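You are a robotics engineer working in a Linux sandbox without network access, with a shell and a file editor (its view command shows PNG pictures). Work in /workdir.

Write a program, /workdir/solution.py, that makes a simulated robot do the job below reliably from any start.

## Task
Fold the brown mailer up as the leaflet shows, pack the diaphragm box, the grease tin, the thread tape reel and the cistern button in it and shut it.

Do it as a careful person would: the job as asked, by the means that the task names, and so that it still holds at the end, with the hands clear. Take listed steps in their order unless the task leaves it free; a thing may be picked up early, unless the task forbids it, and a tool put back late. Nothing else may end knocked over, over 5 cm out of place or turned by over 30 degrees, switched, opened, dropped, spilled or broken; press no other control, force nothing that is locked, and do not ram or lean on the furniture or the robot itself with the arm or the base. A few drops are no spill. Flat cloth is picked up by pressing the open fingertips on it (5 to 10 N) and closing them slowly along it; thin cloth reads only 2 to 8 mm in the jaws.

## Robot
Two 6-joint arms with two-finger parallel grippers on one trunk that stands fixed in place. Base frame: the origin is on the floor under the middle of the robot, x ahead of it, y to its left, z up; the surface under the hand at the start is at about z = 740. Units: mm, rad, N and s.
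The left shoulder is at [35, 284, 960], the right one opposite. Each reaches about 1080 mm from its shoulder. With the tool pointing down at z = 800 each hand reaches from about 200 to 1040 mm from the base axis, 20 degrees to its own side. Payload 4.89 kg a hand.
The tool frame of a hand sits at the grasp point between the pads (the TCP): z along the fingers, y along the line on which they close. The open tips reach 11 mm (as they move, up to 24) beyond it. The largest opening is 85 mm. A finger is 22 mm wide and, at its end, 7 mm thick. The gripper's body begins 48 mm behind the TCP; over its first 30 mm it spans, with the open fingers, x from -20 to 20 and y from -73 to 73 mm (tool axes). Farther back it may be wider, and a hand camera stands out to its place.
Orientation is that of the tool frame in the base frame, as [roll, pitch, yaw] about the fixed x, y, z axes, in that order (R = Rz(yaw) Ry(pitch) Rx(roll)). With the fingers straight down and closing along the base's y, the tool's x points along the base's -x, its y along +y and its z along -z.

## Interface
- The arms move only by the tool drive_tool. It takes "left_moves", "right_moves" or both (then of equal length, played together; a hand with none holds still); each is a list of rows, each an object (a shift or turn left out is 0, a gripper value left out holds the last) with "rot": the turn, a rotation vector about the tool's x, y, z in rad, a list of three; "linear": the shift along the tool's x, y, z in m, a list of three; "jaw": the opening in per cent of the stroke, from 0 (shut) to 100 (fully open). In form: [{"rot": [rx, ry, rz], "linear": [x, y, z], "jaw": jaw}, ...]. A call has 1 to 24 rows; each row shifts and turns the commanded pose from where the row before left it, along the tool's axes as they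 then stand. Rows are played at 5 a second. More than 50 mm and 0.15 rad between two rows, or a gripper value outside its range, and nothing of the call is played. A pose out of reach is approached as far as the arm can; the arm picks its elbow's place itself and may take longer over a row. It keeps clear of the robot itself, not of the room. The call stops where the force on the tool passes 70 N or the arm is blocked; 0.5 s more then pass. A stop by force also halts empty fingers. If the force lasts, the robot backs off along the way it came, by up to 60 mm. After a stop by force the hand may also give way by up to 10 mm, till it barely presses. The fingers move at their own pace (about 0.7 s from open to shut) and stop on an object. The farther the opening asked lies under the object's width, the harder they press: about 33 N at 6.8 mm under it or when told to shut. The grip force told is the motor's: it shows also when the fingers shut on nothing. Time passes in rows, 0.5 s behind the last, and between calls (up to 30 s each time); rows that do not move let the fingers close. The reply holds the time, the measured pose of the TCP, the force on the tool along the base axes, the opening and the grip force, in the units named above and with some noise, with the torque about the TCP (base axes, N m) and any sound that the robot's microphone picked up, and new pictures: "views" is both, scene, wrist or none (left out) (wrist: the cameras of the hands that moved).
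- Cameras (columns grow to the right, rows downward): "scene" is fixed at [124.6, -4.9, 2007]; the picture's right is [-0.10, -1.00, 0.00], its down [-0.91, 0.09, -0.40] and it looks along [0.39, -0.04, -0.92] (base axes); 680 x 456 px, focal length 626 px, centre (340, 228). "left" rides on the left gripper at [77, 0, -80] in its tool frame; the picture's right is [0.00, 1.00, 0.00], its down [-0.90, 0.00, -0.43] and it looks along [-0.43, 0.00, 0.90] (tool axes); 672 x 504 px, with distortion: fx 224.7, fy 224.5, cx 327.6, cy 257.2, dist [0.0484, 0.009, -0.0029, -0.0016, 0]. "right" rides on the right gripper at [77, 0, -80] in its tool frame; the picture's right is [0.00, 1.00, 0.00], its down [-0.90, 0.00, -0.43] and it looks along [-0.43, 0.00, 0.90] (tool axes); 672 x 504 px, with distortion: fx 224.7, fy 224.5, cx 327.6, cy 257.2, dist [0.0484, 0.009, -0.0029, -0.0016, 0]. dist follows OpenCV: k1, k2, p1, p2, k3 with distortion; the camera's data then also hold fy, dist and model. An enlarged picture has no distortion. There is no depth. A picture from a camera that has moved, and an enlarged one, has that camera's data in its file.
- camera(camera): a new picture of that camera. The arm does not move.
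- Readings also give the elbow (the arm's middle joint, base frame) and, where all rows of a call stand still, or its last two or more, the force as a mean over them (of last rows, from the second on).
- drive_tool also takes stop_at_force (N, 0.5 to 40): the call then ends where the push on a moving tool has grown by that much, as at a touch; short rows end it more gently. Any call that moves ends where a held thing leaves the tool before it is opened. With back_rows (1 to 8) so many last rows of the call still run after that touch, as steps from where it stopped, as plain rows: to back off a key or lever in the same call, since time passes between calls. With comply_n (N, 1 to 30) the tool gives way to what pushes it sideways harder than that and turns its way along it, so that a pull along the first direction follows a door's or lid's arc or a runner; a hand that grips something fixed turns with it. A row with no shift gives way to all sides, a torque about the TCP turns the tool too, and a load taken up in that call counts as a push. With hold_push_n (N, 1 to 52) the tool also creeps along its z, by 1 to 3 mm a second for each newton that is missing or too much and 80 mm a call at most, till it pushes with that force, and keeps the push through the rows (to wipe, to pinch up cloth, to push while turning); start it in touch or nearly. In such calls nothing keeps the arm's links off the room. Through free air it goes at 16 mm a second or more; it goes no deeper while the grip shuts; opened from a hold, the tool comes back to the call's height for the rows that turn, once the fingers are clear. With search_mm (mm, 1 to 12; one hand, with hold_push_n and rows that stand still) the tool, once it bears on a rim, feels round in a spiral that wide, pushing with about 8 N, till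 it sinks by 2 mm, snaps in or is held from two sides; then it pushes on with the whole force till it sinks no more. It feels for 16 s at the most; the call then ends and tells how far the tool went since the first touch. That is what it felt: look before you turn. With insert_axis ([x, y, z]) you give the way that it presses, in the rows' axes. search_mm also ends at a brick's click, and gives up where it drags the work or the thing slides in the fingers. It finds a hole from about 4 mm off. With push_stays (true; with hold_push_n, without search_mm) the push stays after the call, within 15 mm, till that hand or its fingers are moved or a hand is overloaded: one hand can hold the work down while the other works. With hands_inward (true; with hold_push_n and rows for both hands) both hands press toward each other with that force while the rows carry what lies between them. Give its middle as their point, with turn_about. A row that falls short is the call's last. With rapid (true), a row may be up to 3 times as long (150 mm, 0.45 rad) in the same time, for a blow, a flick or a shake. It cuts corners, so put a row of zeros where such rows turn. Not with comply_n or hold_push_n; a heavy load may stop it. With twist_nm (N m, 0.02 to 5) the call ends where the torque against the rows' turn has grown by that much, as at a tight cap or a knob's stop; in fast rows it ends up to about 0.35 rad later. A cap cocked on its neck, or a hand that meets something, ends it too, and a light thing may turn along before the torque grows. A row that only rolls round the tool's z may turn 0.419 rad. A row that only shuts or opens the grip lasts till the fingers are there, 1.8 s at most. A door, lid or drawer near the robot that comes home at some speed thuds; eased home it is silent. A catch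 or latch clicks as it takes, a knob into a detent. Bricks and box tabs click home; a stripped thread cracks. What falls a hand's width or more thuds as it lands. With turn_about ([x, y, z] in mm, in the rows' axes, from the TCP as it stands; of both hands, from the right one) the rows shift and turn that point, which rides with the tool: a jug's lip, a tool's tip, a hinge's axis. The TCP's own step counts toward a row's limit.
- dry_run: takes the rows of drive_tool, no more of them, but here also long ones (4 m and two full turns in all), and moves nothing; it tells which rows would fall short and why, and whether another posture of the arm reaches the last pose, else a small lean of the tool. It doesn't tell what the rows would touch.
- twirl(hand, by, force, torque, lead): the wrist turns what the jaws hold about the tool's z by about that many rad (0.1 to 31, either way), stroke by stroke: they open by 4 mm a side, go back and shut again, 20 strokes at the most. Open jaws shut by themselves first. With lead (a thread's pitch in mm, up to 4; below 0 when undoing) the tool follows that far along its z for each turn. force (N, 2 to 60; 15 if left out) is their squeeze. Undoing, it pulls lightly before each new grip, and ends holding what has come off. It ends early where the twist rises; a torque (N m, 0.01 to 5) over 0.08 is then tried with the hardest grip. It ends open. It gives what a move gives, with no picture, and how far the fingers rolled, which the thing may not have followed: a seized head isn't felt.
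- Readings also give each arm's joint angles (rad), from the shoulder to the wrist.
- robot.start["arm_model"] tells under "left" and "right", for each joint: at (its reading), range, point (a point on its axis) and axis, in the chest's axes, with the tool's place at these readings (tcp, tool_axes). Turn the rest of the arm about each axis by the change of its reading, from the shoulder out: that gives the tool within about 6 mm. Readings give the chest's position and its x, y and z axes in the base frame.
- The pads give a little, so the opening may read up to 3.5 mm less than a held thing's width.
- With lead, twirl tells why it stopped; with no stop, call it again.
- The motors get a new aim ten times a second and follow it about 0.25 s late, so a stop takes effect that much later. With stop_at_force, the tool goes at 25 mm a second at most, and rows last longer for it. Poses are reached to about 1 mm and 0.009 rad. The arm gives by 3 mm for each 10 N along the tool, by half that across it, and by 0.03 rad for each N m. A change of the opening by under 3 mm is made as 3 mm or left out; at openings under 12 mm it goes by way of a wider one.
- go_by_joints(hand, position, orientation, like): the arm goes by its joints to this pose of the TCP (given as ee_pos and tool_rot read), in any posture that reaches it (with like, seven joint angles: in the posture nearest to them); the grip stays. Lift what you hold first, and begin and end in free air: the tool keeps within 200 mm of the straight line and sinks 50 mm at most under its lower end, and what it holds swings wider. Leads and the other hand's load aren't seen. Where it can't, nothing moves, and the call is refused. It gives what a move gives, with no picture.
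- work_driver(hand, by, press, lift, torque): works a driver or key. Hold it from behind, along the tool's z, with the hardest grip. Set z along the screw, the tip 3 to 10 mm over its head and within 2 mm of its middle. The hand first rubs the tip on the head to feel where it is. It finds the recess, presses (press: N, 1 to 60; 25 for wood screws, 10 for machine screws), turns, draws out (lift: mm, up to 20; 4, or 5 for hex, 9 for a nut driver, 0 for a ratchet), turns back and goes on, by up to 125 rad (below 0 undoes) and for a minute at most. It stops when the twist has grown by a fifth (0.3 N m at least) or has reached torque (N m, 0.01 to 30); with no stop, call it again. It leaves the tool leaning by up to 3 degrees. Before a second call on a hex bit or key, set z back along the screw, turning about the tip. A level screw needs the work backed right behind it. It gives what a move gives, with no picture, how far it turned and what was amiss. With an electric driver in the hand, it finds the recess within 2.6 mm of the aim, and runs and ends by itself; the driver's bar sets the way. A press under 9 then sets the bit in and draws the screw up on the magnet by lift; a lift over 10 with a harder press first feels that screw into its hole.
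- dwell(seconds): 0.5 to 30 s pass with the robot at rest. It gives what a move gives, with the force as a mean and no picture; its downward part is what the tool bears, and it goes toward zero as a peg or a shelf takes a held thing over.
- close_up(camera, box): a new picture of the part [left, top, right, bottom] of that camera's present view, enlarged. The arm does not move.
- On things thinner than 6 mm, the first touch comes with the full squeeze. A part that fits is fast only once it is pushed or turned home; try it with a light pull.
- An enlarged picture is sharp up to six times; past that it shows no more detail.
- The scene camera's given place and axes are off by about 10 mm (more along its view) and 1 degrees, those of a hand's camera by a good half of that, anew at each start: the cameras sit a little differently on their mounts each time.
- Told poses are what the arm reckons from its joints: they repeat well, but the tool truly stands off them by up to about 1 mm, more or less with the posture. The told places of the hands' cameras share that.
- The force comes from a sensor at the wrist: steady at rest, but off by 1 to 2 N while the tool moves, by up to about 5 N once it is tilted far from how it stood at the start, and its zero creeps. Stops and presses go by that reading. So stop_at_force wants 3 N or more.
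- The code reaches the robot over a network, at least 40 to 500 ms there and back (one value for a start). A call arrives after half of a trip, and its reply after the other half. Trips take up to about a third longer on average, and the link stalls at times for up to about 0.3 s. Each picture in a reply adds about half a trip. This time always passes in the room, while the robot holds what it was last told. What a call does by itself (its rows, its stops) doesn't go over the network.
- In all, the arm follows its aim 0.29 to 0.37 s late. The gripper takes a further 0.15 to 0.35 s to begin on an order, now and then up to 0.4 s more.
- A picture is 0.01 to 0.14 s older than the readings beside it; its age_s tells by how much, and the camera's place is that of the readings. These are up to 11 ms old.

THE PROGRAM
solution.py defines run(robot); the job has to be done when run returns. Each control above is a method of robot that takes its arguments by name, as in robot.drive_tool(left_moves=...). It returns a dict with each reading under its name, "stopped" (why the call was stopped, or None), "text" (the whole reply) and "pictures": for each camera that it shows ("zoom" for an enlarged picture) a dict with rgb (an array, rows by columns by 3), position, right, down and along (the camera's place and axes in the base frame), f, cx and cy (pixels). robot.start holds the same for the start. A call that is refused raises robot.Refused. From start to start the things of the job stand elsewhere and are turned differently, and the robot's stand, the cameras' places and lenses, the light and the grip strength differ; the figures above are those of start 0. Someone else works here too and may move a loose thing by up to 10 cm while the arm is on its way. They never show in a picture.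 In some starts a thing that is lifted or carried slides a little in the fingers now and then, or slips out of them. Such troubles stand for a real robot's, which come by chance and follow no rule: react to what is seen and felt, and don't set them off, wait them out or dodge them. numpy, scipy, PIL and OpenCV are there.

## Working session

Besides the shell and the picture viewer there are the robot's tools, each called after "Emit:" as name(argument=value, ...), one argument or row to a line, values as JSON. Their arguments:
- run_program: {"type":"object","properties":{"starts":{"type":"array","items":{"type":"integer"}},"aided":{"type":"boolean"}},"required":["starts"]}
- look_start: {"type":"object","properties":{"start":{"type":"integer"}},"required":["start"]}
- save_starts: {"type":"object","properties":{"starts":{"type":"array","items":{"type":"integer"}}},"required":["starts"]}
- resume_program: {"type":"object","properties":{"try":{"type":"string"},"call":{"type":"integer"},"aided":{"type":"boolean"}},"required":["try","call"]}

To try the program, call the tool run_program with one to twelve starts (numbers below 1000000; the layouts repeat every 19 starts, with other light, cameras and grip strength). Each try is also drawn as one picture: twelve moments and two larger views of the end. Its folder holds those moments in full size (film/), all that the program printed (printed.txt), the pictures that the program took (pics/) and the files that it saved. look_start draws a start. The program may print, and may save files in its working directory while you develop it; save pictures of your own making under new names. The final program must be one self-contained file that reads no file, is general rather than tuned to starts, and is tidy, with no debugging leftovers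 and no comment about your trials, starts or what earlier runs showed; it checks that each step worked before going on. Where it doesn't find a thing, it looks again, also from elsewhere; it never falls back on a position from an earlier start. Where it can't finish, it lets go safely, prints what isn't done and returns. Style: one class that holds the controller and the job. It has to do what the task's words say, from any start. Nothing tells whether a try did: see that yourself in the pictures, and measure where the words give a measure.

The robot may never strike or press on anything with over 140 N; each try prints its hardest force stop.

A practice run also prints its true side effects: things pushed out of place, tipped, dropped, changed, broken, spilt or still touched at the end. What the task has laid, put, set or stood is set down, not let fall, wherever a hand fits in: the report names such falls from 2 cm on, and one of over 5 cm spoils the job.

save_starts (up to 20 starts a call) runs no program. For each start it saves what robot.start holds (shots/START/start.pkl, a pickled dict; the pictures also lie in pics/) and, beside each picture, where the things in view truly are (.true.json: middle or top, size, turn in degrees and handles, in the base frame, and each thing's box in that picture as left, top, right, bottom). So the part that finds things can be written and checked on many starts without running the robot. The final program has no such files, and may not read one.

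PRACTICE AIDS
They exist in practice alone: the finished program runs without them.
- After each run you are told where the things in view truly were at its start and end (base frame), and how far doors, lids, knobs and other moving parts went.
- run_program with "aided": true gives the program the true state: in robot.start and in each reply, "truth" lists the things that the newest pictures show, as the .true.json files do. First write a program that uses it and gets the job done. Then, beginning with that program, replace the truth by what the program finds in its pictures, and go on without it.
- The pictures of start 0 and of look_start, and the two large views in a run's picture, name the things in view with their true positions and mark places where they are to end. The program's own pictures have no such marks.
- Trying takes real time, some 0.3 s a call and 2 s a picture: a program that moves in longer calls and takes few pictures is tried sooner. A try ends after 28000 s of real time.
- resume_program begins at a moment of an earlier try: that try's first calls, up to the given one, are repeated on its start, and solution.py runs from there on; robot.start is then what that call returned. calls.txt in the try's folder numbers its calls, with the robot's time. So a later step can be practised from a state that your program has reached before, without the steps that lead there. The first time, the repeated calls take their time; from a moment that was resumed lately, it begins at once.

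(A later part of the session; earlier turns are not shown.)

Emit:
run_program(
  starts=[0,3,8,11,16,18],
  aided=true,
)

```text
start 0: the program ran to its end; ended at 469 s after 217 calls; force stops 0; side effects: none; picture: runs/039_start0/film.png
truly, at the start (base frame, mm): brown mailer middle [535.0, 37.0, 741.0], turned -104.0 degrees; diaphragm box middle [437.0, 273.0, 749.0], turned 145.0 degrees; brown mailer inside top [539.0, 36.0, 743.0], turned -104.0 degrees; grease tin middle [745.0, 180.0, 749.0], turned -62.0 degrees; thread tape reel middle [576.0, -262.0, 748.0], turned -103.0 degrees; cistern button middle [686.0, -256.0, 749.0], turned -88.0 degrees; brown mailer right back ear middle [584.0, -93.0, 741.0], turned to 0.0 degrees (shut 90.0, open 0.0); brown mailer right inner wall middle [493.0, -130.0, 741.0], turned to 0.0 degrees (shut 90.0, open 0.0); brown mailer right lid wing middle [667.0, -99.0, 741.0], turned to 0.0 degrees (shut 90.0, open 0.0); brown mailer right wall top middle [500.0, -104.0, 741.0], turned to 0.0 degrees (shut 90.0, open 0.0); brown mailer left wall top middle [570.0, 177.0, 741.0], turned to 0.0 degrees (shut 90.0, open 0.0); brown mailer left front ear middle [485.0, 167.0, 741.0], turned to -0.0 degrees (shut 90.0, open 0.0); brown mailer left inner wall middle [576.0, 203.0, 741.0], turned to 0.0 degrees (shut 90.0, open 0.0); brown mailer left outer wall middle [563.0, 151.0, 741.0], turned to 0.0 degrees (shut 90.0, open 0.0); brown mailer right outer wall middle [506.0, -77.0, 741.0], turned to 0.0 degrees (shut 90.0, open 0.0); brown mailer left back ear middle [639.0, 129.0, 741.0], turned to 0.0 degrees (shut 90.0, open 0.0)
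truly, at the end (base frame, mm): brown mailer middle [384.0, 66.0, 741.0], turned -91.0 degrees; diaphragm box middle [470.0, 339.0, 749.0], turned -180.0 degrees; brown mailer inside top [388.0, 66.0, 743.0], turned -91.0 degrees; grease tin middle [660.0, 340.0, 749.0], turned -47.0 degrees; thread tape reel middle [576.0, -262.0, 748.0], turned -103.0 degrees; cistern button middle [686.0, -256.0, 749.0], turned -88.0 degrees; brown mailer right lid wing middle [450.0, -34.0, 846.0], turned to 14.3 degrees (shut 90.0, open 0.0); brown mailer left lid wing middle [458.0, 164.0, 845.0], turned to 0.0 degrees (shut 90.0, open 0.0); brown mailer right inner wall middle [381.0, -60.0, 777.0], turned to 58.0 degrees (shut 90.0, open 0.0); brown mailer right wall top middle [381.0, -75.0, 757.0], turned to 60.1 degrees (shut 90.0, open 0.0); brown mailer left front ear middle [349.0, 163.0, 768.0], turned to 73.8 degrees (shut 90.0, open 0.0); brown mailer left inner wall middle [387.0, 237.0, 742.0], turned to 0.3 degrees (shut 90.0, open 0.0); brown mailer right front ear middle [345.0, -30.0, 768.0], turned to 74.3 degrees (shut 90.0, open 0.0); brown mailer left wall top middle [387.0, 211.0, 742.0], turned to -0.4 degrees (shut 90.0, open 0.0); brown mailer right back ear middle [419.0, -32.0, 768.0], turned to 72.5 degrees (shut 90.0, open 0.0); brown mailer left back ear middle [423.0, 162.0, 768.0], turned to 73.9 degrees (shut 90.0, open 0.0)
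truly, parts that move: brown mailer right back ear turns from 90 (shut) to 0 (open) degrees: 0 at the start, -59.7 to 110.8 on the way, 72.5 at the end; brown mailer right inner wall turns from 90 (shut) to 0 (open) degrees: 0 at the start, 0 to 112.3 on the way, 58 at the end; brown mailer right lid wing turns from 90 (shut) to 0 (open) degrees: 0 at the start, 0 to 14.6 on the way, 14.3 at the end; brown mailer right wall top turns from 90 (shut) to 0 (open) degrees: 0 at the start, 0 to 108.8 on the way, 60.1 at the end; brown mailer left wall top turns from 90 (shut) to 0 (open) degrees: 0 at the start, -0.5 to 0 on the way, -0.4 at the end; brown mailer left front ear turns from 90 (shut) to 0 (open) degrees: -0 at the start, -69 to 87.3 on the way, 73.8 at the end; brown mailer left inner wall turns from 90 (shut) to 0 (open) degrees: 0 at the start, 0 to 0.5 on the way, 0.3 at the end; brown mailer left outer wall turns from 90 (shut) to 0 (open) degrees: 0 at the start, 0 to 1.2 on the way, 0.4 at the end
Rolling the right side: the tabs did not click
Rolling the right side: the tabs did not click
Rolling the right side: out of reach
Stopped: Rolling the right side did not work. Not done: roll the side walls over; pack the diaphragm box; pack the grease tin; pack the thread tape reel; pack the cistern button; fold the wings and the flap; shut the lid

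start 3: the program ran to its end; ended at 570 s after 265 calls; force stops 0; side effects: none; picture: runs/039_start3/film.png
truly, at the start (base frame, mm): brown mailer middle [759.0, 26.0, 741.0], turned -12.0 degrees; diaphragm box middle [674.0, 349.0, 749.0], turned 34.0 degrees; brown mailer inside top [760.0, 29.0, 743.0], turned -12.0 degrees; grease tin middle [535.0, 202.0, 749.0], turned 34.0 degrees; thread tape reel middle [602.0, -330.0, 748.0], turned 131.0 degrees; cistern button middle [882.0, -295.0, 749.0], turned 41.0 degrees; brown mailer left lid wing middle [695.0, 204.0, 741.0], turned to 0.0 degrees (shut 90.0, open 0.0); brown mailer tuck flap middle [808.0, 255.0, 741.0], turned to 0.0 degrees (shut 90.0, open 0.0); brown mailer left back ear middle [664.0, 127.0, 741.0], turned to 0.0 degrees (shut 90.0, open 0.0); brown mailer lid middle [792.0, 182.0, 741.0], turned to -0.0 degrees (shut 90.0, open 0.0); brown mailer back wall middle [776.0, 104.0, 741.0], turned to -0.0 degrees (shut 90.0, open 0.0); brown mailer left inner wall middle [591.0, 61.0, 741.0], turned to 0.0 degrees (shut 90.0, open 0.0); brown mailer left wall top middle [618.0, 55.0, 741.0], turned to 0.0 degrees (shut 90.0, open 0.0); brown mailer left outer wall middle [644.0, 50.0, 741.0], turned to -0.0 degrees (shut 90.0, open 0.0); brown mailer right lid wing middle [890.0, 163.0, 741.0], turned to 0.0 degrees (shut 90.0, open 0.0); brown mailer left front ear middle [631.0, -29.0, 741.0], turned to -0.0 degrees (shut 90.0, open 0.0)
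truly, at the end (base frame, mm): brown mailer middle [503.0, 34.0, 741.0], turned -98.0 degrees; diaphragm box middle [610.0, 410.0, 749.0], turned 0.0 degrees; brown mailer inside top [507.0, 33.0, 743.0], turned -98.0 degrees; grease tin middle [539.0, 340.0, 749.0], turned 49.0 degrees; thread tape reel middle [602.0, -330.0, 748.0], turned 131.0 degrees; cistern button middle [882.0, -295.0, 749.0], turned 41.0 degrees; brown mailer right lid wing middle [545.0, -72.0, 846.0], turned to 13.6 degrees (shut 90.0, open 0.0); brown mailer left lid wing middle [575.0, 124.0, 846.0], turned to 0.0 degrees (shut 90.0, open 0.0); brown mailer right inner wall middle [485.0, -102.0, 778.0], turned to 54.9 degrees (shut 90.0, open 0.0); brown mailer right wall top middle [484.0, -108.0, 754.0], turned to 43.8 degrees (shut 90.0, open 0.0); brown mailer left front ear middle [483.0, 134.0, 764.0], turned to 73.5 degrees (shut 90.0, open 0.0); brown mailer left inner wall middle [525.0, 204.0, 742.0], turned to 0.3 degrees (shut 90.0, open 0.0); brown mailer right back ear middle [524.0, -70.0, 765.0], turned to 66.1 degrees (shut 90.0, open 0.0); brown mailer left wall top middle [522.0, 177.0, 742.0], turned to -0.0 degrees (shut 90.0, open 0.0); brown mailer left back ear middle [549.0, 126.0, 765.0], turned to 71.9 degrees (shut 90.0, open 0.0); brown mailer right outer wall middle [487.0, -82.0, 746.0], turned to 11.1 degrees (shut 90.0, open 0.0)
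truly, parts that move: brown mailer left lid wing turns from 90 (shut) to 0 (open) degrees: 0 at the start, 0 to 0 on the way, 0 at the end; brown mailer tuck flap turns from 90 (shut) to 0 (open) degrees: 0 at the start, 0 to 0 on the way, -0 at the end; brown mailer left back ear turns from 90 (shut) to 0 (open) degrees: 0 at the start, -46.7 to 87.8 on the way, 71.9 at the end; brown mailer lid turns from 90 (shut) to 0 (open) degrees: -0 at the start, -0.2 to 5.5 on the way, -0.2 at the end; brown mailer back wall turns from 90 (shut) to 0 (open) degrees: -0 at the start, -0.1 to 153.1 on the way, 88.8 at the end; brown mailer left inner wall turns from 90 (shut) to 0 (open) degrees: 0 at the start, 0 to 0.6 on the way, 0.3 at the end; brown mailer left wall top turns from 90 (shut) to 0 (open) degrees: 0 at the start, -0.5 to 0 on the way, -0 at the end; brown mailer left outer wall turns from 90 (shut) to 0 (open) degrees: -0 at the start, -0 to 0.3 on the way, 0.1 at the end
Rolling the right side: the tabs did not click
Rolling the right side: the tabs did not click
Rolling the right side: the tabs did not click
Stopped: Rolling the right side did not work. Not done: roll the side walls over; pack the diaphragm box; pack the grease tin; pack the thread tape reel; pack the cistern button; fold the wings and the flap; shut the lid

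start 8: the program ran to its end; ended at 529 s after 231 calls; force stops 1, the hardest at 70 N; side effects: none; picture: runs/039_start8/film.png
truly, at the start (base frame, mm): brown mailer middle [778.0, -122.0, 741.0], turned 77.0 degrees; diaphragm box middle [996.0, 332.0, 749.0], turned -126.0 degrees; brown mailer inside top [774.0, -121.0, 743.0], turned 77.0 degrees; grease tin middle [792.0, 180.0, 749.0], turned 65.0 degrees; thread tape reel middle [644.0, -346.0, 748.0], turned 117.0 degrees; cistern button middle [813.0, -383.0, 749.0], turned 97.0 degrees; brown mailer left lid wing middle [599.0, -182.0, 741.0], turned to 0.0 degrees (shut 90.0, open 0.0); brown mailer right lid wing middle [643.0, 11.0, 741.0], turned to 0.0 degrees (shut 90.0, open 0.0); brown mailer left back ear middle [675.0, -216.0, 741.0], turned to 0.0 degrees (shut 90.0, open 0.0); brown mailer left inner wall middle [740.0, -289.0, 741.0], turned to 0.0 degrees (shut 90.0, open 0.0); brown mailer tuck flap middle [549.0, -69.0, 741.0], turned to -0.0 degrees (shut 90.0, open 0.0); brown mailer left wall top middle [746.0, -263.0, 741.0], turned to 0.0 degrees (shut 90.0, open 0.0); brown mailer left outer wall middle [752.0, -236.0, 741.0], turned to -0.0 degrees (shut 90.0, open 0.0); brown mailer right back ear middle [726.0, 7.0, 741.0], turned to 0.0 degrees (shut 90.0, open 0.0); brown mailer lid middle [623.0, -86.0, 741.0], turned to -0.0 degrees (shut 90.0, open 0.0); brown mailer back wall middle [699.0, -104.0, 741.0], turned to -0.0 degrees (shut 90.0, open 0.0)
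truly, at the end (base frame, mm): brown mailer middle [588.0, 61.0, 741.0], turned -87.0 degrees; diaphragm box middle [996.0, 332.0, 749.0], turned -126.0 degrees; brown mailer inside top [592.0, 61.0, 743.0], turned -87.0 degrees; grease tin middle [761.0, 339.0, 749.0], turned 65.0 degrees; thread tape reel middle [644.0, -346.0, 748.0], turned 117.0 degrees; cistern button middle [813.0, -383.0, 749.0], turned 97.0 degrees; brown mailer left lid wing middle [646.0, 163.0, 846.0], turned to 0.0 degrees (shut 90.0, open 0.0); brown mailer right lid wing middle [654.0, -34.0, 846.0], turned to 14.0 degrees (shut 90.0, open 0.0); brown mailer right inner wall middle [595.0, -71.0, 780.0], turned to 48.1 degrees (shut 90.0, open 0.0); brown mailer right wall top middle [596.0, -80.0, 756.0], turned to 55.4 degrees (shut 90.0, open 0.0); brown mailer left inner wall middle [577.0, 232.0, 742.0], turned to 0.3 degrees (shut 90.0, open 0.0); brown mailer left front ear middle [548.0, 156.0, 765.0], turned to 72.3 degrees (shut 90.0, open 0.0); brown mailer right front ear middle [560.0, -38.0, 765.0], turned to 74.6 degrees (shut 90.0, open 0.0); brown mailer left back ear middle [617.0, 160.0, 766.0], turned to 71.6 degrees (shut 90.0, open 0.0); brown mailer left wall top middle [579.0, 205.0, 742.0], turned to -0.4 degrees (shut 90.0, open 0.0); brown mailer right back ear middle [628.0, -35.0, 766.0], turned to 71.2 degrees (shut 90.0, open 0.0)
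truly, parts that move: brown mailer left lid wing turns from 90 (shut) to 0 (open) degrees: 0 at the start, 0 to 0 on the way, 0 at the end; brown mailer right lid wing turns from 90 (shut) to 0 (open) degrees: 0 at the start, 0 to 14.3 on the way, 14 at the end; brown mailer left back ear turns from 90 (shut) to 0 (open) degrees: 0 at the start, -51.8 to 87.1 on the way, 71.6 at the end; brown mailer left inner wall turns from 90 (shut) to 0 (open) degrees: 0 at the start, 0 to 0.5 on the way, 0.3 at the end; brown mailer tuck flap turns from 90 (shut) to 0 (open) degrees: -0 at the start, -0 to -0 on the way, -0 at the end; brown mailer left wall top turns from 90 (shut) to 0 (open) degrees: 0 at the start, -0.5 to 0 on the way, -0.4 at the end; brown mailer left outer wall turns from 90 (shut) to 0 (open) degrees: -0 at the start, -0 to 0.2 on the way, 0.2 at the end; brown mailer right back ear turns from 90 (shut) to 0 (open) degrees: 0 at the start, -51.8 to 109.1 on the way, 71.2 at the end
Rolling the right side: stopped in row 16 (right hand): the force on the tool passed its limit at 70 N (the readings are from after the stop); the commanded pose is now the measured one
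Rolling the right side: the tabs did not click
Rolling the right side: the tabs did not click
Stopped: Rolling the right side did not work. Not done: roll the side walls over; pack the diaphragm box; pack the grease tin; pack the thread tape reel; pack the cistern button; fold the wings and the flap; shut the lid

start 11: the program ran to its end; ended at 511 s after 233 calls; force stops 0; side effects: none; picture: runs/039_start11/film.png
truly, at the start (base frame, mm): brown mailer middle [612.0, 57.0, 741.0], turned -90.0 degrees; diaphragm box middle [563.0, 340.0, 749.0], turned -45.0 degrees; brown mailer inside top [616.0, 57.0, 743.0], turned -90.0 degrees; grease tin middle [613.0, 461.0, 749.0], turned 11.0 degrees; thread tape reel middle [578.0, -212.0, 748.0], turned -37.0 degrees; cistern button middle [480.0, -148.0, 749.0], turned 33.0 degrees; brown mailer right front ear middle [532.0, -57.0, 741.0], turned to -0.0 degrees (shut 90.0, open 0.0); brown mailer right wall top middle [611.0, -88.0, 741.0], turned to 0.0 degrees (shut 90.0, open 0.0); brown mailer right inner wall middle [611.0, -114.0, 741.0], turned to 0.0 degrees (shut 90.0, open 0.0); brown mailer right outer wall middle [611.0, -60.0, 741.0], turned to -0.0 degrees (shut 90.0, open 0.0); brown mailer right back ear middle [691.0, -57.0, 741.0], turned to 0.0 degrees (shut 90.0, open 0.0); brown mailer front wall middle [532.0, 58.0, 741.0], turned to 0.0 degrees (shut 90.0, open 0.0); brown mailer back wall middle [692.0, 57.0, 741.0], turned to -0.0 degrees (shut 90.0, open 0.0); brown mailer right lid wing middle [773.0, -42.0, 741.0], turned to 0.0 degrees (shut 90.0, open 0.0); brown mailer left inner wall middle [612.0, 229.0, 741.0], turned to 0.0 degrees (shut 90.0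, open 0.0); brown mailer lid middle [771.0, 57.0, 741.0], turned to -0.0 degrees (shut 90.0, open 0.0)
truly, at the end (base frame, mm): brown mailer middle [434.0, 74.0, 741.0], turned -90.0 degrees; diaphragm box middle [563.0, 340.0, 749.0], turned -45.0 degrees; brown mailer inside top [438.0, 74.0, 743.0], turned -90.0 degrees; grease tin middle [613.0, 461.0, 749.0], turned 11.0 degrees; thread tape reel middle [579.0, -239.0, 748.0], turned -53.0 degrees; cistern button middle [489.0, -280.0, 749.0], turned 18.0 degrees; brown mailer left lid wing middle [506.0, 174.0, 845.0], turned to 0.0 degrees (shut 90.0, open 0.0); brown mailer right lid wing middle [504.0, -24.0, 846.0], turned to 14.5 degrees (shut 90.0, open 0.0); brown mailer right inner wall middle [435.0, -61.0, 779.0], turned to 57.9 degrees (shut 90.0, open 0.0); brown mailer left inner wall middle [433.0, 245.0, 742.0], turned to 0.3 degrees (shut 90.0, open 0.0); brown mailer left front ear middle [400.0, 170.0, 765.0], turned to 74.1 degrees (shut 90.0, open 0.0); brown mailer left wall top middle [433.0, 219.0, 742.0], turned to -0.4 degrees (shut 90.0, open 0.0); brown mailer left back ear middle [470.0, 171.0, 768.0], turned to 72.5 degrees (shut 90.0, open 0.0); brown mailer left outer wall middle [433.0, 191.0, 742.0], turned to 0.7 degrees (shut 90.0, open 0.0); brown mailer right wall top middle [435.0, -68.0, 755.0], turned to 41.9 degrees (shut 90.0, open 0.0); brown mailer right front ear middle [401.0, -24.0, 765.0], turned to 70.9 degrees (shut 90.0, open 0.0)
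truly, parts that move: brown mailer right front ear turns from 90 (shut) to 0 (open) degrees: -0 at the start, -63.1 to 112.3 on the way, 70.9 at the end; brown mailer right wall top turns from 90 (shut) to 0 (open) degrees: 0 at the start, -0.1 to 85.6 on the way, 41.9 at the end; brown mailer right inner wall turns from 90 (shut) to 0 (open) degrees: 0 at the start, 0 to 111.6 on the way, 57.9 at the end; brown mailer right outer wall turns from 90 (shut) to 0 (open) degrees: -0 at the start, -0 to 90 on the way, 0.7 at the end; brown mailer right back ear turns from 90 (shut) to 0 (open) degrees: 0 at the start, -40.3 to 111.7 on the way, 72.3 at the end; brown mailer front wall turns from 90 (shut) to 0 (open) degrees: 0 at the start, -2.7 to 155.9 on the way, 88.7 at the end; brown mailer back wall turns from 90 (shut) to 0 (open) degrees: -0 at the start, -0.3 to 151.3 on the way, 80.8 at the end; brown mailer right lid wing turns from 90 (shut) to 0 (open) degrees: 0 at the start, 0 to 14.8 on the way, 14.5 at the end
Rolling the right side: the tabs did not click
Rolling the right side: the tabs did not click
Rolling the right side: the tabs did not click
Stopped: Rolling the right side did not work. Not done: roll the side walls over; pack the diaphragm box; pack the grease tin; pack the thread tape reel; pack the cistern button; fold the wings and the flap; shut the lid

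start 16: the program ran to its end; ended at 583 s after 269 calls; force stops 0; side effects: none; picture: runs/039_start16/film.png
truly, at the start (base frame, mm): brown mailer middle [668.0, 69.0, 741.0], turned 153.0 degrees; diaphragm box middle [744.0, 221.0, 749.0], turned 110.0 degrees; brown mailer inside top [666.0, 66.0, 743.0], turned 153.0 degrees; grease tin middle [604.0, 350.0, 749.0], turned -111.0 degrees; thread tape reel middle [786.0, -165.0, 748.0], turned 9.0 degrees; cistern button middle [688.0, -311.0, 749.0], turned 122.0 degrees; brown mailer tuck flap middle [562.0, -140.0, 741.0], turned to 0.0 degrees (shut 90.0, open 0.0); brown mailer left lid wing middle [684.0, -120.0, 741.0], turned to 0.0 degrees (shut 90.0, open 0.0); brown mailer lid middle [596.0, -73.0, 741.0], turned to -0.0 degrees (shut 90.0, open 0.0); brown mailer right front ear middle [602.0, 191.0, 741.0], turned to -0.0 degrees (shut 90.0, open 0.0); brown mailer left back ear middle [735.0, -53.0, 741.0], turned to 0.0 degrees (shut 90.0, open 0.0); brown mailer back wall middle [632.0, -3.0, 741.0], turned to -0.0 degrees (shut 90.0, open 0.0); brown mailer right lid wing middle [507.0, -30.0, 741.0], turned to 0.0 degrees (shut 90.0, open 0.0); brown mailer front wall middle [704.0, 141.0, 741.0], turned to 0.0 degrees (shut 90.0, open 0.0); brown mailer right inner wall middle [515.0, 147.0, 741.0], turned to 0.0 degrees (shut 90.0, open 0.0); brown mailer right wall top middle [539.0, 134.0, 741.0], turned to 0.0 degrees (shut 90.0, open 0.0)
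truly, at the end (base frame, mm): brown mailer middle [437.0, 66.0, 741.0], turned -90.0 degrees; diaphragm box middle [710.0, 340.0, 749.0], turned -180.0 degrees; brown mailer inside top [441.0, 66.0, 743.0], turned -90.0 degrees; grease tin middle [604.0, 350.0, 749.0], turned -111.0 degrees; thread tape reel middle [597.0, -260.0, 748.0], turned -6.0 degrees; cistern button middle [688.0, -311.0, 749.0], turned 122.0 degrees; brown mailer left lid wing middle [505.0, 165.0, 846.0], turned to 0.1 degrees (shut 90.0, open 0.0); brown mailer right lid wing middle [501.0, -33.0, 846.0], turned to 12.3 degrees (shut 90.0, open 0.0); brown mailer right inner wall middle [437.0, -68.0, 779.0], turned to 50.4 degrees (shut 90.0, open 0.0); brown mailer left inner wall middle [437.0, 238.0, 742.0], turned to 0.3 degrees (shut 90.0, open 0.0); brown mailer right wall top middle [437.0, -76.0, 754.0], turned to 51.3 degrees (shut 90.0, open 0.0); brown mailer left front ear middle [404.0, 163.0, 764.0], turned to 72.7 degrees (shut 90.0, open 0.0); brown mailer left wall top middle [437.0, 211.0, 742.0], turned to -0.2 degrees (shut 90.0, open 0.0); brown mailer left back ear middle [473.0, 163.0, 767.0], turned to 72.0 degrees (shut 90.0, open 0.0); brown mailer right front ear middle [404.0, -30.0, 764.0], turned to 75.7 degrees (shut 90.0, open 0.0); brown mailer left outer wall middle [437.0, 183.0, 742.0], turned to 0.1 degrees (shut 90.0, open 0.0)
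truly, parts that move: brown mailer tuck flap turns from 90 (shut) to 0 (open) degrees: 0 at the start, 0 to 0.1 on the way, 0.1 at the end; brown mailer left lid wing turns from 90 (shut) to 0 (open) degrees: 0 at the start, 0 to 0.1 on the way, 0.1 at the end; brown mailer lid turns from 90 (shut) to 0 (open) degrees: -0 at the start, -0.1 to 5.7 on the way, -0.1 at the end; brown mailer right front ear turns from 90 (shut) to 0 (open) degrees: -0 at the start, -65.4 to 117.7 on the way, 75.7 at the end; brown mailer left back ear turns from 90 (shut) to 0 (open) degrees: 0 at the start, -47.9 to 86.3 on the way, 72 at the end; brown mailer back wall turns from 90 (shut) to 0 (open) degrees: -0 at the start, -0.2 to 153.4 on the way, 84 at the end; brown mailer right lid wing turns from 90 (shut) to 0 (open) degrees: 0 at the start, -0.1 to 12.7 on the way, 12.3 at the end; brown mailer front wall turns from 90 (shut) to 0 (open) degrees: 0 at the start, -3 to 156.6 on the way, 89.9 at the end
Rolling the right side: the tabs did not click
Rolling the right side: the tabs did not click
Rolling the right side: the tabs did not click
Stopped: Rolling the right side did not work. Not done: roll the side walls over; pack the diaphragm box; pack the grease tin; pack the thread tape reel; pack the cistern button; fold the wings and the flap; shut the lid

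start 18: the program ran to its end; ended at 533 s after 235 calls; force stops 0; side effects: none; picture: runs/039_start18/film.png
truly, at the start (base frame, mm): brown mailer middle [656.0, 37.0, 741.0], turned -76.0 degrees; diaphragm box middle [865.0, 408.0, 749.0], turned -35.0 degrees; brown mailer inside top [660.0, 38.0, 743.0], turned -76.0 degrees; grease tin middle [636.0, 511.0, 749.0], turned -24.0 degrees; thread tape reel middle [636.0, -249.0, 748.0], turned 114.0 degrees; cistern button middle [795.0, -183.0, 749.0], turned -34.0 degrees; brown mailer right inner wall middle [696.0, -130.0, 741.0], turned to 0.0 degrees (shut 90.0, open 0.0); brown mailer right wall top middle [690.0, -104.0, 741.0], turned to 0.0 degrees (shut 90.0, open 0.0); brown mailer right outer wall middle [684.0, -77.0, 741.0], turned to -0.0 degrees (shut 90.0, open 0.0); brown mailer right front ear middle [606.0, -93.0, 741.0], turned to -0.0 degrees (shut 90.0, open 0.0); brown mailer right back ear middle [760.0, -56.0, 741.0], turned to 0.0 degrees (shut 90.0, open 0.0); brown mailer left inner wall middle [615.0, 204.0, 741.0], turned to 0.0 degrees (shut 90.0, open 0.0); brown mailer front wall middle [578.0, 18.0, 741.0], turned to 0.0 degrees (shut 90.0, open 0.0); brown mailer left wall top middle [621.0, 177.0, 741.0], turned to 0.0 degrees (shut 90.0, open 0.0); brown mailer right lid wing middle [836.0, -21.0, 741.0], turned to 0.0 degrees (shut 90.0, open 0.0); brown mailer back wall middle [734.0, 56.0, 741.0], turned to -0.0 degrees (shut 90.0, open 0.0)
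truly, at the end (base frame, mm): brown mailer middle [544.0, 27.0, 741.0], turned -90.0 degrees; diaphragm box middle [865.0, 408.0, 749.0], turned -35.0 degrees; brown mailer inside top [548.0, 27.0, 743.0], turned -90.0 degrees; grease tin middle [636.0, 511.0, 749.0], turned -24.0 degrees; thread tape reel middle [636.0, -249.0, 748.0], turned 114.0 degrees; cistern button middle [797.0, -239.0, 749.0], turned -49.0 degrees; brown mailer right lid wing middle [605.0, -72.0, 846.0], turned to 14.0 degrees (shut 90.0, open 0.0); brown mailer left lid wing middle [610.0, 126.0, 846.0], turned to 0.0 degrees (shut 90.0, open 0.0); brown mailer right inner wall middle [543.0, -103.0, 777.0], turned to 65.5 degrees (shut 90.0, open 0.0); brown mailer left inner wall middle [545.0, 199.0, 742.0], turned to 0.3 degrees (shut 90.0, open 0.0); brown mailer left wall top middle [545.0, 172.0, 742.0], turned to -0.4 degrees (shut 90.0, open 0.0); brown mailer left front ear middle [510.0, 124.0, 765.0], turned to 72.4 degrees (shut 90.0, open 0.0); brown mailer right wall top middle [543.0, -115.0, 755.0], turned to 47.5 degrees (shut 90.0, open 0.0); brown mailer right front ear middle [510.0, -69.0, 765.0], turned to 75.5 degrees (shut 90.0, open 0.0); brown mailer left back ear middle [580.0, 124.0, 766.0], turned to 72.7 degrees (shut 90.0, open 0.0); brown mailer left outer wall middle [544.0, 144.0, 742.0], turned to 0.2 degrees (shut 90.0, open 0.0)
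truly, parts that move: brown mailer right inner wall turns from 90 (shut) to 0 (open) degrees: 0 at the start, 0 to 119.5 on the way, 65.5 at the end; brown mailer right wall top turns from 90 (shut) to 0 (open) degrees: 0 at the start, -0.1 to 85.1 on the way, 47.5 at the end; brown mailer right outer wall turns from 90 (shut) to 0 (open) degrees: -0 at the start, -0 to 90.5 on the way, 3.2 at the end; brown mailer right front ear turns from 90 (shut) to 0 (open) degrees: -0 at the start, -65.4 to 119.8 on the way, 75.5 at the end; brown mailer right back ear turns from 90 (shut) to 0 (open) degrees: 0 at the start, -32 to 128 on the way, 72.3 at the end; brown mailer left inner wall turns from 90 (shut) to 0 (open) degrees: 0 at the start, 0 to 0.5 on the way, 0.3 at the end; brown mailer front wall turns from 90 (shut) to 0 (open) degrees: 0 at the start, -3 to 156.6 on the way, 87.6 at the end; brown mailer left wall top turns from 90 (shut) to 0 (open) degrees: 0 at the start, -0.5 to 0 on the way, -0.4 at the end
Rolling the right side: the tabs did not click
Rolling the right side: the tabs did not click
Rolling the right side: the tabs did not click
Stopped: Rolling the right side did not work. Not done: roll the side walls over; pack the diaphragm box; pack the grease tin; pack the thread tape reel; pack the cistern button; fold the wings and the flap; shut the lid
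```

```bash
cd /workdir; for s in 18 11 3; do echo "== $s"; grep -v "spot\|down" runs/039_start$s/log.txt | cut -c1-190 | awk '/roll_side/{n++} n<2' | tail -32; done
```

```text
== 18
17 survey edge 521.0 L4 q=0.98 (-38,136.2,13.7) err -0.5,1.2,-0.3
17 park cistern button
46   observe L7 q=0.99 (-37,136.2,13.8) err -0.3,1.2,-0.2
46 turn_blank
46     shove [150 -65] to [-50 131] 0
61   observe L9 q=0.98 (-39,84.1,9.1) err -0.8,1.1,0.1
61 turn_blank
61     shove [150 -65] to [-50 131] 0
76   observe L11 q=0.98 (-46,67.2,3.9) err -0.9,1.2,-0.1
76     shove [174  63] to [-51 131] 0
89   observe L13 q=0.99 (-51,57.7,-0.1) err -0.7,1.7,-0.1
89 fold_back_wall 0
104     press l 21 16N z=-1.9 clicks 0
120     press l 35 34N z=-9.3 clicks 0
153   observe L14 q=0.97 (-52,56.1,0.5) err -0.4,1.1,-0.5 back=89 LBE=-15/-14 RBE=-13/-14 RWn=13/14
153 fold_front_wall 0
159     press l 36 35N z=-10.1 clicks 0
188   observe L15 q=0.99 (-52,57.8,1.8) err -1.1,0.8,-0.2 front=94 back=89 LFE=-37 LBE=-15/-14 RFE=-36 RBE=-13/-14 RWn=13/14
188 fold_ears 1
193     press l 28 26N z=-6.8 clicks 0
218   observe L16 q=1.00 (-52,58.2,1.7) err -0.9,1.2,-0.3 front=89 back=83 LFE=-37 LBE=-15/-14 RFE=80 RBE=80/72 RWn=13/14
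218 fold_ears -1
223     press r 28 26N z=-8.4 clicks 0
248   observe L17 q=1.00 (-52,58.7,1.8) err -1.1,0.7,-0.2 front=88 back=81 LFE=80 LBE=80/73 RFE=80 RBE=80/72 RWn=14/14
248 slide_tray 16
266   observe L18 q=0.99 (-51,14.3,0.2) err -0.5,1.3,0.2 front=91 back=81 LFE=80 LBE=80/73 RFE=80 RBE=80/72 RWn=14/14
266 roll_side 1
272     press l 33 32N z=-7.5 clicks 0
295     press r 31 28N z=39.2 clicks 0
322     press r 39 10N z=24.4 clicks 0
340     press r 47 34N z=18.7 clicks 0
== 11
18 survey edge 419.0 L4 q=0.98 (-57,192.5,-0.3) err -0.0,-0.5,-0.3
18 park thread tape reel
44 park cistern button
72   observe L9 q=0.98 (-57,192.6,-0.3) err -0.2,-0.4,-0.3
72     shove [174  63] to [-56 131] 0
86   observe L11 q=0.97 (-57,56.0,0.1) err -0.5,-0.0,0.1
86 fold_back_wall 0
101     press l 21 22N z=-3.6 clicks 0
116     press l 35 37N z=-8.9 clicks 0
148   observe L12 q=0.97 (-59,54.0,0.5) err -0.1,0.0,-0.5 back=90 LBE=-19/-18 RBE=-17/-18 RWn=15/15
148 fold_front_wall 0
153     press l 36 36N z=-9.3 clicks 0
182   observe L13 q=0.98 (-59,55.2,1.4) err 0.1,-0.8,-0.6 front=93 back=89 LFE=-35 LBE=-19/-18 RFE=-34 RBE=-17/-18 RWn=15/15
182 fold_ears 1
187     press l 28 28N z=-7.1 clicks 0
211   observe L14 q=0.97 (-60,55.3,1.4) err 0.5,-0.7,-0.6 front=87 back=84 LFE=-35 LBE=-19/-18 RFE=80 RBE=70/72 RWn=15/15
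211 fold_ears -1
217     press r 28 27N z=-8.3 clicks 0
243   observe L15 q=0.98 (-60,55.3,1.4) err 0.4,-0.7,-0.6 front=87 back=81 LFE=80 LBE=80/73 RFE=80 RBE=70/72 RWn=15/15
243 slide_tray 16
261   observe L16 q=0.98 (-59,15.2,-0.6) err -0.2,0.2,-0.6 front=92 back=81 LFE=80 LBE=80/73 RFE=80 RBE=70/72 RWn=15/15
261 roll_side 1
267     press l 33 36N z=-8.3 clicks 0
289     press r 31 30N z=39.2 clicks 0
306     press r 39 16N z=24.4 clicks 0
324     press r 47 0N z=18.7 clicks 0
== 3
17 survey edge 470.0 L4 q=0.99 (-26,289.9,78.3) err -0.2,0.9,0.3
17 park diaphragm box
60 park grease tin
88   observe L11 q=0.98 (-26,289.9,78.3) err -0.3,0.9,0.3
88 turn_blank
88     shove [150 -65] to [-50 131] 0
109   observe L13 q=0.98 (-30,69.0,16.3) err -0.5,1.0,0.3
109 turn_blank
109     shove [150 -65] to [-50 131] 0
124   observe L15 q=0.99 (-50,63.2,1.6) err 0.2,1.2,-0.4
124     shove [174  63] to [-51 131] 0
137   observe L17 q=0.99 (-51,58.5,0.2) err -0.5,0.5,0.2
137 fold_back_wall 0
151     press l 21 21N z=-4.9 clicks 0
167     press l 35 35N z=-9.3 clicks 0
200   observe L18 q=0.97 (-52,57.9,0.5) err -0.4,0.9,0.5 back=91 LBE=-20/-21 RBE=-21/-21 RWn=13/14
200 fold_front_wall 0
206     press l 36 34N z=-10.8 clicks 0
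236   observe L19 q=1.00 (-53,60.6,2.1) err -0.6,0.6,0.1 front=94 back=91 LFE=-38 LBE=-21/-21 RFE=-37 RBE=-21/-21 RWn=13/14
236 fold_ears 1
241     press l 28 27N z=-7.7 clicks 0
266   observe L20 q=1.00 (-52,60.6,2.1) err -0.5,0.6,0.1 front=89 back=85 LFE=-39 LBE=-21/-21 RFE=80 RBE=80/73 RWn=13/14
266 fold_ears -1
271     press r 28 27N z=-6.2 clicks 0
296   observe L21 q=0.99 (-53,61.3,2.1) err -0.7,0.3,0.1 front=88 back=83 LFE=80 LBE=80/73 RFE=80 RBE=80/73 RWn=12/14
296 slide_tray 16
314   observe L22 q=0.98 (-52,15.4,0.1) err -0.1,0.4,0.1 front=91 back=83 LFE=80 LBE=80/73 RFE=80 RBE=80/73 RWn=13/14
314 roll_side 1
319     press l 33 31N z=-8.5 clicks 0
342     press r 31 30N z=40.0 clicks 0
360     press r 39 24N z=24.4 clicks 0
377     press r 47 0N z=18.7 clicks 0
```

```bash
cd /workdir; grep -n "def roll_side" -A48 dev/fold_run36.py; grep -n "def slide_tray" -A22 dev/fold_run36.py; cat runs/031*/printed.txt | cut -c1-230 | head -40
```

```text
172:    def roll_side(self, side):
173-        work, other = HANDS[::-side]
174-        post = attitude(-side * 45, -side * 16, -9)
175-        self.move(**{other: [((-side * 60, -10, 120), post, 0), ((-side * 32, 4, 20), post)],
176-                     work: [self.fork(side, (220, 120), 40, -46, 0), self.fork(side, (220, 25), 58, -48, 0)]})
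177-        self.pin(other, -side * 38, 4, post, 14)
178-        self.go(work, self.fork(side, (210, -20), 58, -48, 0), self.fork(side, (175, -20), 58, -48, 0), speed=100)
179-        path = []
180-        for a in range(0, 91, 10):
181-            reach, off = 80, np.interp(a, (0, 30, 90), (16, 6, 3))
182-            path.append(self.fork(side, (93.3 + reach * cos(a) + off * sin(a), 1.5 + reach * sin(a) - off * cos(a)), 58, np.interp(a, (35, 80), (-46, 0)), 40 * (a > 60)))
183-        self.go(work, *path, speed=80)
184-        self.note('upright')
185-        self.go(work, self.fork(side, (84, 82), 58, 0), self.fork(side, (70, 78), 50, 0), self.fork(side, (61, 68), 40, 0), self.fork(side, (57, 56), 32, 0), speed=50)
186-        self.note('level')
187-        self.go(work, self.fork(side, (56, 44), 20, 0), self.fork(side, (56, 32), 8, 0), self.fork(side, (57, 14), 0, 0), self.fork(side, (72, 13), -5, 0), speed=50)
188-        up = attitude(back=-10)
189-        self.go(work, ((side * 91, 0, 12), up, 22), speed=30)
190-        self.grip(work, 0)
191-        self.note('pinched')
192-        self.grip(work, 26)
193-        self.note('in slot')
194-        R = attitude(side * 90, 0, -10)
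195-        self.go(work, ((side * 89, -12, 72), up), ((side * 89, -22, 76), attitude(side * 45, 0, -12), 0), ((side * 88, -12, 72), R))
196-        self.go(work, (self.against((side * 87, -7, 55), Z, R), R), speed=60)
197-        self.go(work, (self.against((side * 87, -7, 35), Z, R), R), speed=20)
198-        self.note('home')
199-        self.go(work, ((side * 88, -9, 60), R), ((side * 150, -35, 120), attitude(side * 45, side * 15, -10)))
200-        self.unpin(other)
201-        self.go(other, ((-side * 90, -20, 140), attitude(0, -side * 20)))
202-        self.note('side')
203-
204-    def pick(self, hand, name):
205-        place, yaw = self.find(name)
206-        width = ITEMS[name][0]
207-        away = self.axes.T @ (place - (60, 420 if hand == 'left' else -420, 740))
208-        spin = math.degrees(math.atan2(-away[0], away[1]))
209-        if name == BOX:
210-            spin += (yaw - spin + 90) % 180 - 90
211-        R, p = turn(Z, spin) @ attitude(back=-12), self.axes.T @ (place - self.origin) * (1, 1, 0)
212-        self.go(hand, (p + 110 * Z, R, min(85, width + 30)), (p + 35 * Z, R))
213-        self.go(hand, (p + 7.5 * Z, R), speed=60)
214-        self.go(hand, (p + 7.5 * Z, R, width + 4))
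215-        self.play({hand: [self.aim[hand] + (width - 8,)]}, {})
216-        print(name, 'held', self.now[hand + '_grip_width'], self.now[hand + '_grasp_force'], self.tip(hand, True)[0])
217-        self.carrying = True
218-        self.shift(hand, 0, 0, 100, speed=120)
219-
220-    def pack(self, name, floor):
154:    def slide_tray(self, x):
155-        """Takes the tray by its front wall and slides it, square to the table's edge, until its middle is at x."""
156-        R = attitude(90, 8)
157-        self.move(left=[((-200, -20, 150), attitude(0, -15))], right=[((60, -60, 120), R, 36), ((38, -60, 70), R), ((34, -59, 22), R)])
158-        self.go('right', ((34, -56.5, 22), R, 6))
159-        self.grip('right', 0)
160-        self.note('wall held')
161-        self.origin, self.axes = vec(x, self.origin[1], self.origin[2]), turn(Z, -90)
162-        self.go('right', ((34, -56.5, 22), R), speed=70)
163-        self.grip('right', 30)
164-        self.go('right', ((44, -58, 100), R))
165-
166-    def fork(self, side, point, lean, y, width=40.):
167-        """Open gripper leant outward whose inner fingertip is at point (x, z)."""
168-        R = attitude(0, side * lean, -10)
169-        reach = width / 2 + 3.75
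170-        return vec(side * (point[0] + reach * cos(lean)), y, point[1] - reach * sin(lean)), R, width
171-
172-    def roll_side(self, side):
173-        work, other = HANDS[::-side]
174-        post = attitude(-side * 45, -side * 16, -9)
175-        self.move(**{other: [((-side * 60, -10, 120), post, 0), ((-side * 32, 4, 20), post)],
176-                     work: [self.fork(side, (220, 120), 40, -46, 0), self.fork(side, (220, 25), 58, -48, 0)]})
[pinched] t=160 (15,43,741) -90 0 | BW=85 FW=87 LBE=78 LFE=80 RBE=90 RFE=90 RIW=110 ROW=90 RWT=70 | 6,-4,30 -8,1,3
[in slot] t=163 (15,43,741) -90 0 | BW=85 FW=87 LBE=78 LFE=80 RBE=90 RFE=90 RIW=108 ROW=90 RWT=71 | 5,-4,30 0,-0,0
   TEXT heard: click, click
[home] t=169 (15,43,741) -90 0 | BW=88 FW=88 LBE=78 LFE=80 RBE=90 RFE=90 RIW=87 RLW=14 ROW=90 RWT=94 | 5,-2,28 1,-6,31
[pinched] t=191 (16,45,741) -90 0 | LBE=90 LFE=90 LIW=107 LOW=90 LWT=73 RBE=89 RFE=89 RIW=86 ROW=89 RWT=93 | -5,-1,10 -4,-3,27
[in slot] t=193 (17,45,741) -90 0 | LBE=90 LFE=90 LIW=103 LOW=90 LWT=76 RBE=89 RFE=90 RIW=86 ROW=89 RWT=93 | -0,0,1 -3,-3,28
   TEXT heard: click, click
[home] t=199 (17,45,741) -90 0 | LBE=90 LFE=90 LIW=94 LOW=89 LWT=86 RBE=90 RFE=90 RIW=86 ROW=89 RWT=93 | 9,-3,21 -4,-2,27
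[slid] t=216 (99,44,741) -90 0 | BW=89 FW=90 RBE=90 RFE=90 RIW=86 RLW=14 ROW=89 RWT=93 | 1,-0,1 0,0,-0
```

```bash
cd /workdir; cat dev/aid.py; for s in 8 16 0; do echo "== $s"; grep -v "spot\|down" runs/039_start$s/log.txt | cut -c1-150 | awk '/roll_side/{n++} n<2' | grep -v "press l 2\|press r 2\|turn_blank\|fold_" | tail -30; done
```

```text
class Aid(Fold):
    edge = 520
    def truth(self, cam='scene'):
        r = self.robot.camera(camera=cam); tr = r['truth']; tr = tr['things'] if isinstance(tr, dict) else tr
        self.T = {t['name'].replace('brown mailer ', ''): t for t in tr}
        if 'scene' in r['pictures']: self.sc = r['pictures']['scene']
        return self.T
    def locate(self, fresh=True):
        for cam in ('scene', 'left', 'right'):
            if fresh: self.truth(cam)
            fresh = True
            if 'brown mailer' in self.T: break
        t = self.T['brown mailer']
        self.origin, self.axes = vec(t['centre'][0], t['centre'][1], 740), turn(Z, t['yaw'])
    def find(self, name):
        for cam in ('scene', 'left', 'right'):
            if name in self.truth(cam): break
        t = self.T[name]
        return vec(*t['centre']), t['yaw']
    def zoom(self, half=200, p=(0, 20, 40)):
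        if not hasattr(self, 'sc'): self.truth()
        c = self.sc; d = self.origin + self.axes @ p - c['position']; z = d @ c['along']
        u = c['cx'] + c['f'] * (d @ c['right']) / z; v = c['cy'] + c['f'] * (d @ c['down']) / z; a = half * c['f'] / z
        r = self.robot.close_up(camera='scene', box=[max(0, int(u - a)), max(0, int(v - a * .67)), min(680, int(u + a)), min(456, int(v + a * .67))])
        tr = r['truth']; tr = tr['things'] if isinstance(tr, dict) else tr
        self.T = {t['name'].replace('brown mailer ', ''): t for t in tr}
    def note(self, tag, cam=None):
        if tag in ('front ear', 'back ear', 'wall held', 'upright', 'level', 'side'): return
        if tag == 'pressed': cam = 'right'
        if tag in ('pinched', 'in slot', 'home'): cam = 'right' if self.tip('right')[0][0] > 60 else 'left'
        self.truth(cam) if cam else self.zoom()
        m = self.T.get('brown mailer'); ab = lambda n: ''.join(w[0] for w in n.split()).upper() if ' ' in n else n
        print(f"[{tag}] t={self.now['clock']:.0f}", f"({m['centre'][0] - self.edge:.0f},{m['centre'][1]:.0f},{m['centre'][2]:.0f}) {m['yaw']:.0f} {m['tilt']}" if m else '', '|',
              ' '.join(f"{ab(n)}={t['now']:.0f}" for n, t in sorted(self.T.items()) if abs(t.get('now', 0)) > 1.5), '|',
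              *[','.join(f'{v:.0f}' for v in self.force(h)) for h in HANDS])
        if tag in ITEMS and tag in self.T: print('    at', np.round(self.axes.T @ (self.T[tag]['centre'] - self.origin)), self.T[tag]['tilt'], self.T[tag]['yaw'])
== 8
17 survey edge 570.0 L4 q=0.97 (122,207.9,167.0) err 0.1,-0.1,0.0
17 park grease tin
52   observe L8 q=0.99 (122,207.7,167.0) err 0.3,-0.3,0.0
52     shove [-150  -65] to [-50 150] 88
74   observe L10 q=0.98 (20,158.6,90.7) err 0.1,-0.4,-0.3
74     shove [150 -65] to [-50 131] 0
94   observe L12 q=0.98 (-30,63.8,16.3) err 0.1,0.8,0.3
94     shove [150 -65] to [-50 131] 0
109   observe L14 q=0.98 (-51,61.6,2.0) err 0.5,-0.4,-0.0
109     shove [174  63] to [-53 131] 0
122   observe L16 q=0.98 (-52,55.5,0.1) err 0.6,0.5,0.1
152     press l 35 32N z=-9.8 clicks 0
186   observe L17 q=0.98 (-54,53.5,0.8) err 0.6,0.5,-0.2 back=92 LBE=-22/-23 RBE=-22/-23 RWn=14/14
192     press l 36 33N z=-10.1 clicks 0
223   observe L18 q=0.99 (-55,56.4,3.0) err 0.3,0.4,-0.0 front=91 back=90 LFE=-24 LBE=-23/-23 RFE=-23 RBE=-22/-23 RWn=14/14
252   observe L19 q=0.99 (-54,56.4,2.9) err 0.6,-0.6,-0.1 front=85 back=85 LFE=-24 LBE=-23/-23 RFE=80/76 RBE=80/71 RWn=14/14
284   observe L20 q=0.99 (-55,56.9,2.9) err 0.5,-0.1,-0.1 front=83 back=84 LFE=80 LBE=80/72 RFE=80/76 RBE=80/71 RWn=14/14
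284 slide_tray 16
302   observe L21 q=0.99 (-55,11.7,0.4) err 0.1,-0.3,0.4 front=90 back=84 LFE=80 LBE=80/72 RFE=80 RBE=80/71 RWn=14/14
302 roll_side 1
308     press l 33 32N z=-8.6 clicks 0
332     press r 31 32N z=37.2 clicks 0
336    TEXT stopped in row 16 (right hand): the force on the tool passed its limit at 70 N (the readings are from after the stop); the commanded pose 
== 16
17 survey edge 419.5 L4 q=0.98 (-70,248.7,-116.7) err -1.2,0.2,0.3
17 park diaphragm box
46 park thread tape reel
71   observe L9 q=0.98 (-70,248.7,-116.7) err -1.3,0.2,0.3
71     shove [-150   65] to [-50 150] -88
89   observe L11 q=0.98 (-126,148.7,-88.0) err -1.0,0.2,0.0
89     shove [150  65] to [-50 131] 0
108   observe L13 q=0.98 (-100,93.8,-45.4) err -1.0,0.3,-0.4
108     shove [150  65] to [-50 131] 0
125   observe L15 q=0.98 (-58,65.9,-10.2) err -1.4,0.4,-0.2
125     shove [150  65] to [-50 131] 0
140   observe L17 q=0.98 (-50,63.3,-1.7) err -1.8,0.8,0.3
140     shove [174  63] to [-47 131] 0
152   observe L19 q=0.99 (-48,57.6,-0.4) err -1.2,1.1,-0.4
180     press l 35 35N z=-8.9 clicks 0
211   observe L20 q=0.99 (-49,56.2,-0.1) err -1.2,0.7,-0.1 back=91 LBE=-19/-21 RBE=-21/-21 RWn=12/13
216     press l 36 37N z=-9.6 clicks 0
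246   observe L21 q=1.00 (-49,57.9,0.7) err -1.1,0.4,-0.3 front=94 back=91 LFE=-37 LBE=-20/-21 RFE=-36 RBE=-21/-21 RWn=12/13
276   observe L22 q=0.99 (-49,58.1,0.7) err -1.0,0.6,-0.3 front=88 back=84 LFE=-37 LBE=-20/-21 RFE=80 RBE=80/73 RWn=13/13
305   observe L23 q=0.98 (-49,58.6,0.7) err -1.4,0.1,-0.3 front=87 back=82 LFE=80 LBE=70/73 RFE=80 RBE=80/73 RWn=13/12
305 slide_tray 16
322   observe L24 q=1.00 (-50,12.7,0.6) err -1.6,0.2,0.6 front=91 back=82 LFE=80 LBE=70/72 RFE=80 RBE=80/73 RWn=13/12
322 roll_side 1
328     press l 33 35N z=-7.8 clicks 0
349     press r 31 29N z=40.2 clicks 0
376     press r 39 7N z=24.4 clicks 0
392     press r 47 43N z=18.7 clicks 0
== 0
16 survey edge 370.5 L4 q=0.98 (-36,165.0,-14.0) err 0.6,0.5,0.0
16 park diaphragm box
45 park grease tin
72   observe L9 q=0.98 (-37,164.7,-14.0) err 0.4,0.2,0.0
72     shove [150  65] to [-50 131] 0
88   observe L11 q=0.98 (-66,100.9,-15.2) err 0.9,0.4,-0.2
88     shove [150  65] to [-50 131] 0
104   observe L13 q=0.98 (-59,74.3,-6.5) err 0.1,0.8,0.5
104     shove [174  63] to [-50 131] 0
117   observe L15 q=0.99 (-52,57.8,0.2) err 0.9,1.3,0.2
146     press l 35 35N z=-7.7 clicks 0
178   observe L16 q=0.97 (-54,57.1,0.9) err 0.4,0.6,-0.1 back=94 LBE=-27/-27 RBE=-29/-27 RWn=13/15
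183     press l 36 37N z=-9.8 clicks 0
214   observe L17 q=0.99 (-53,59.6,2.3) err 0.5,1.1,0.3 front=95 back=93 LFE=-38 LBE=-28/-27 RFE=-39 RBE=-29/-27 RWn=13/14
244   observe L18 q=0.99 (-53,60.0,2.3) err 0.8,0.5,0.3 front=89 back=87 LFE=-38 LBE=-28/-27 RFE=80 RBE=80/72 RWn=14/14
273   observe L19 q=0.99 (-53,60.2,2.3) err 0.7,0.7,0.3 front=88 back=84 LFE=80 LBE=80/74 RFE=80 RBE=80/72 RWn=15/14
273 slide_tray 16
291   observe L20 q=0.99 (-54,14.1,0.7) err 0.9,0.6,-0.3 front=91 back=84 LFE=80 LBE=80/74 RFE=80 RBE=80/72 RWn=15/14
291 roll_side 1
297     press l 33 35N z=-8.0 clicks 0
321     press r 31 28N z=41.9 clicks 0
338     press r 39 29N z=24.4 clicks 0
357     press r 47 40N z=18.7 clicks 0
```

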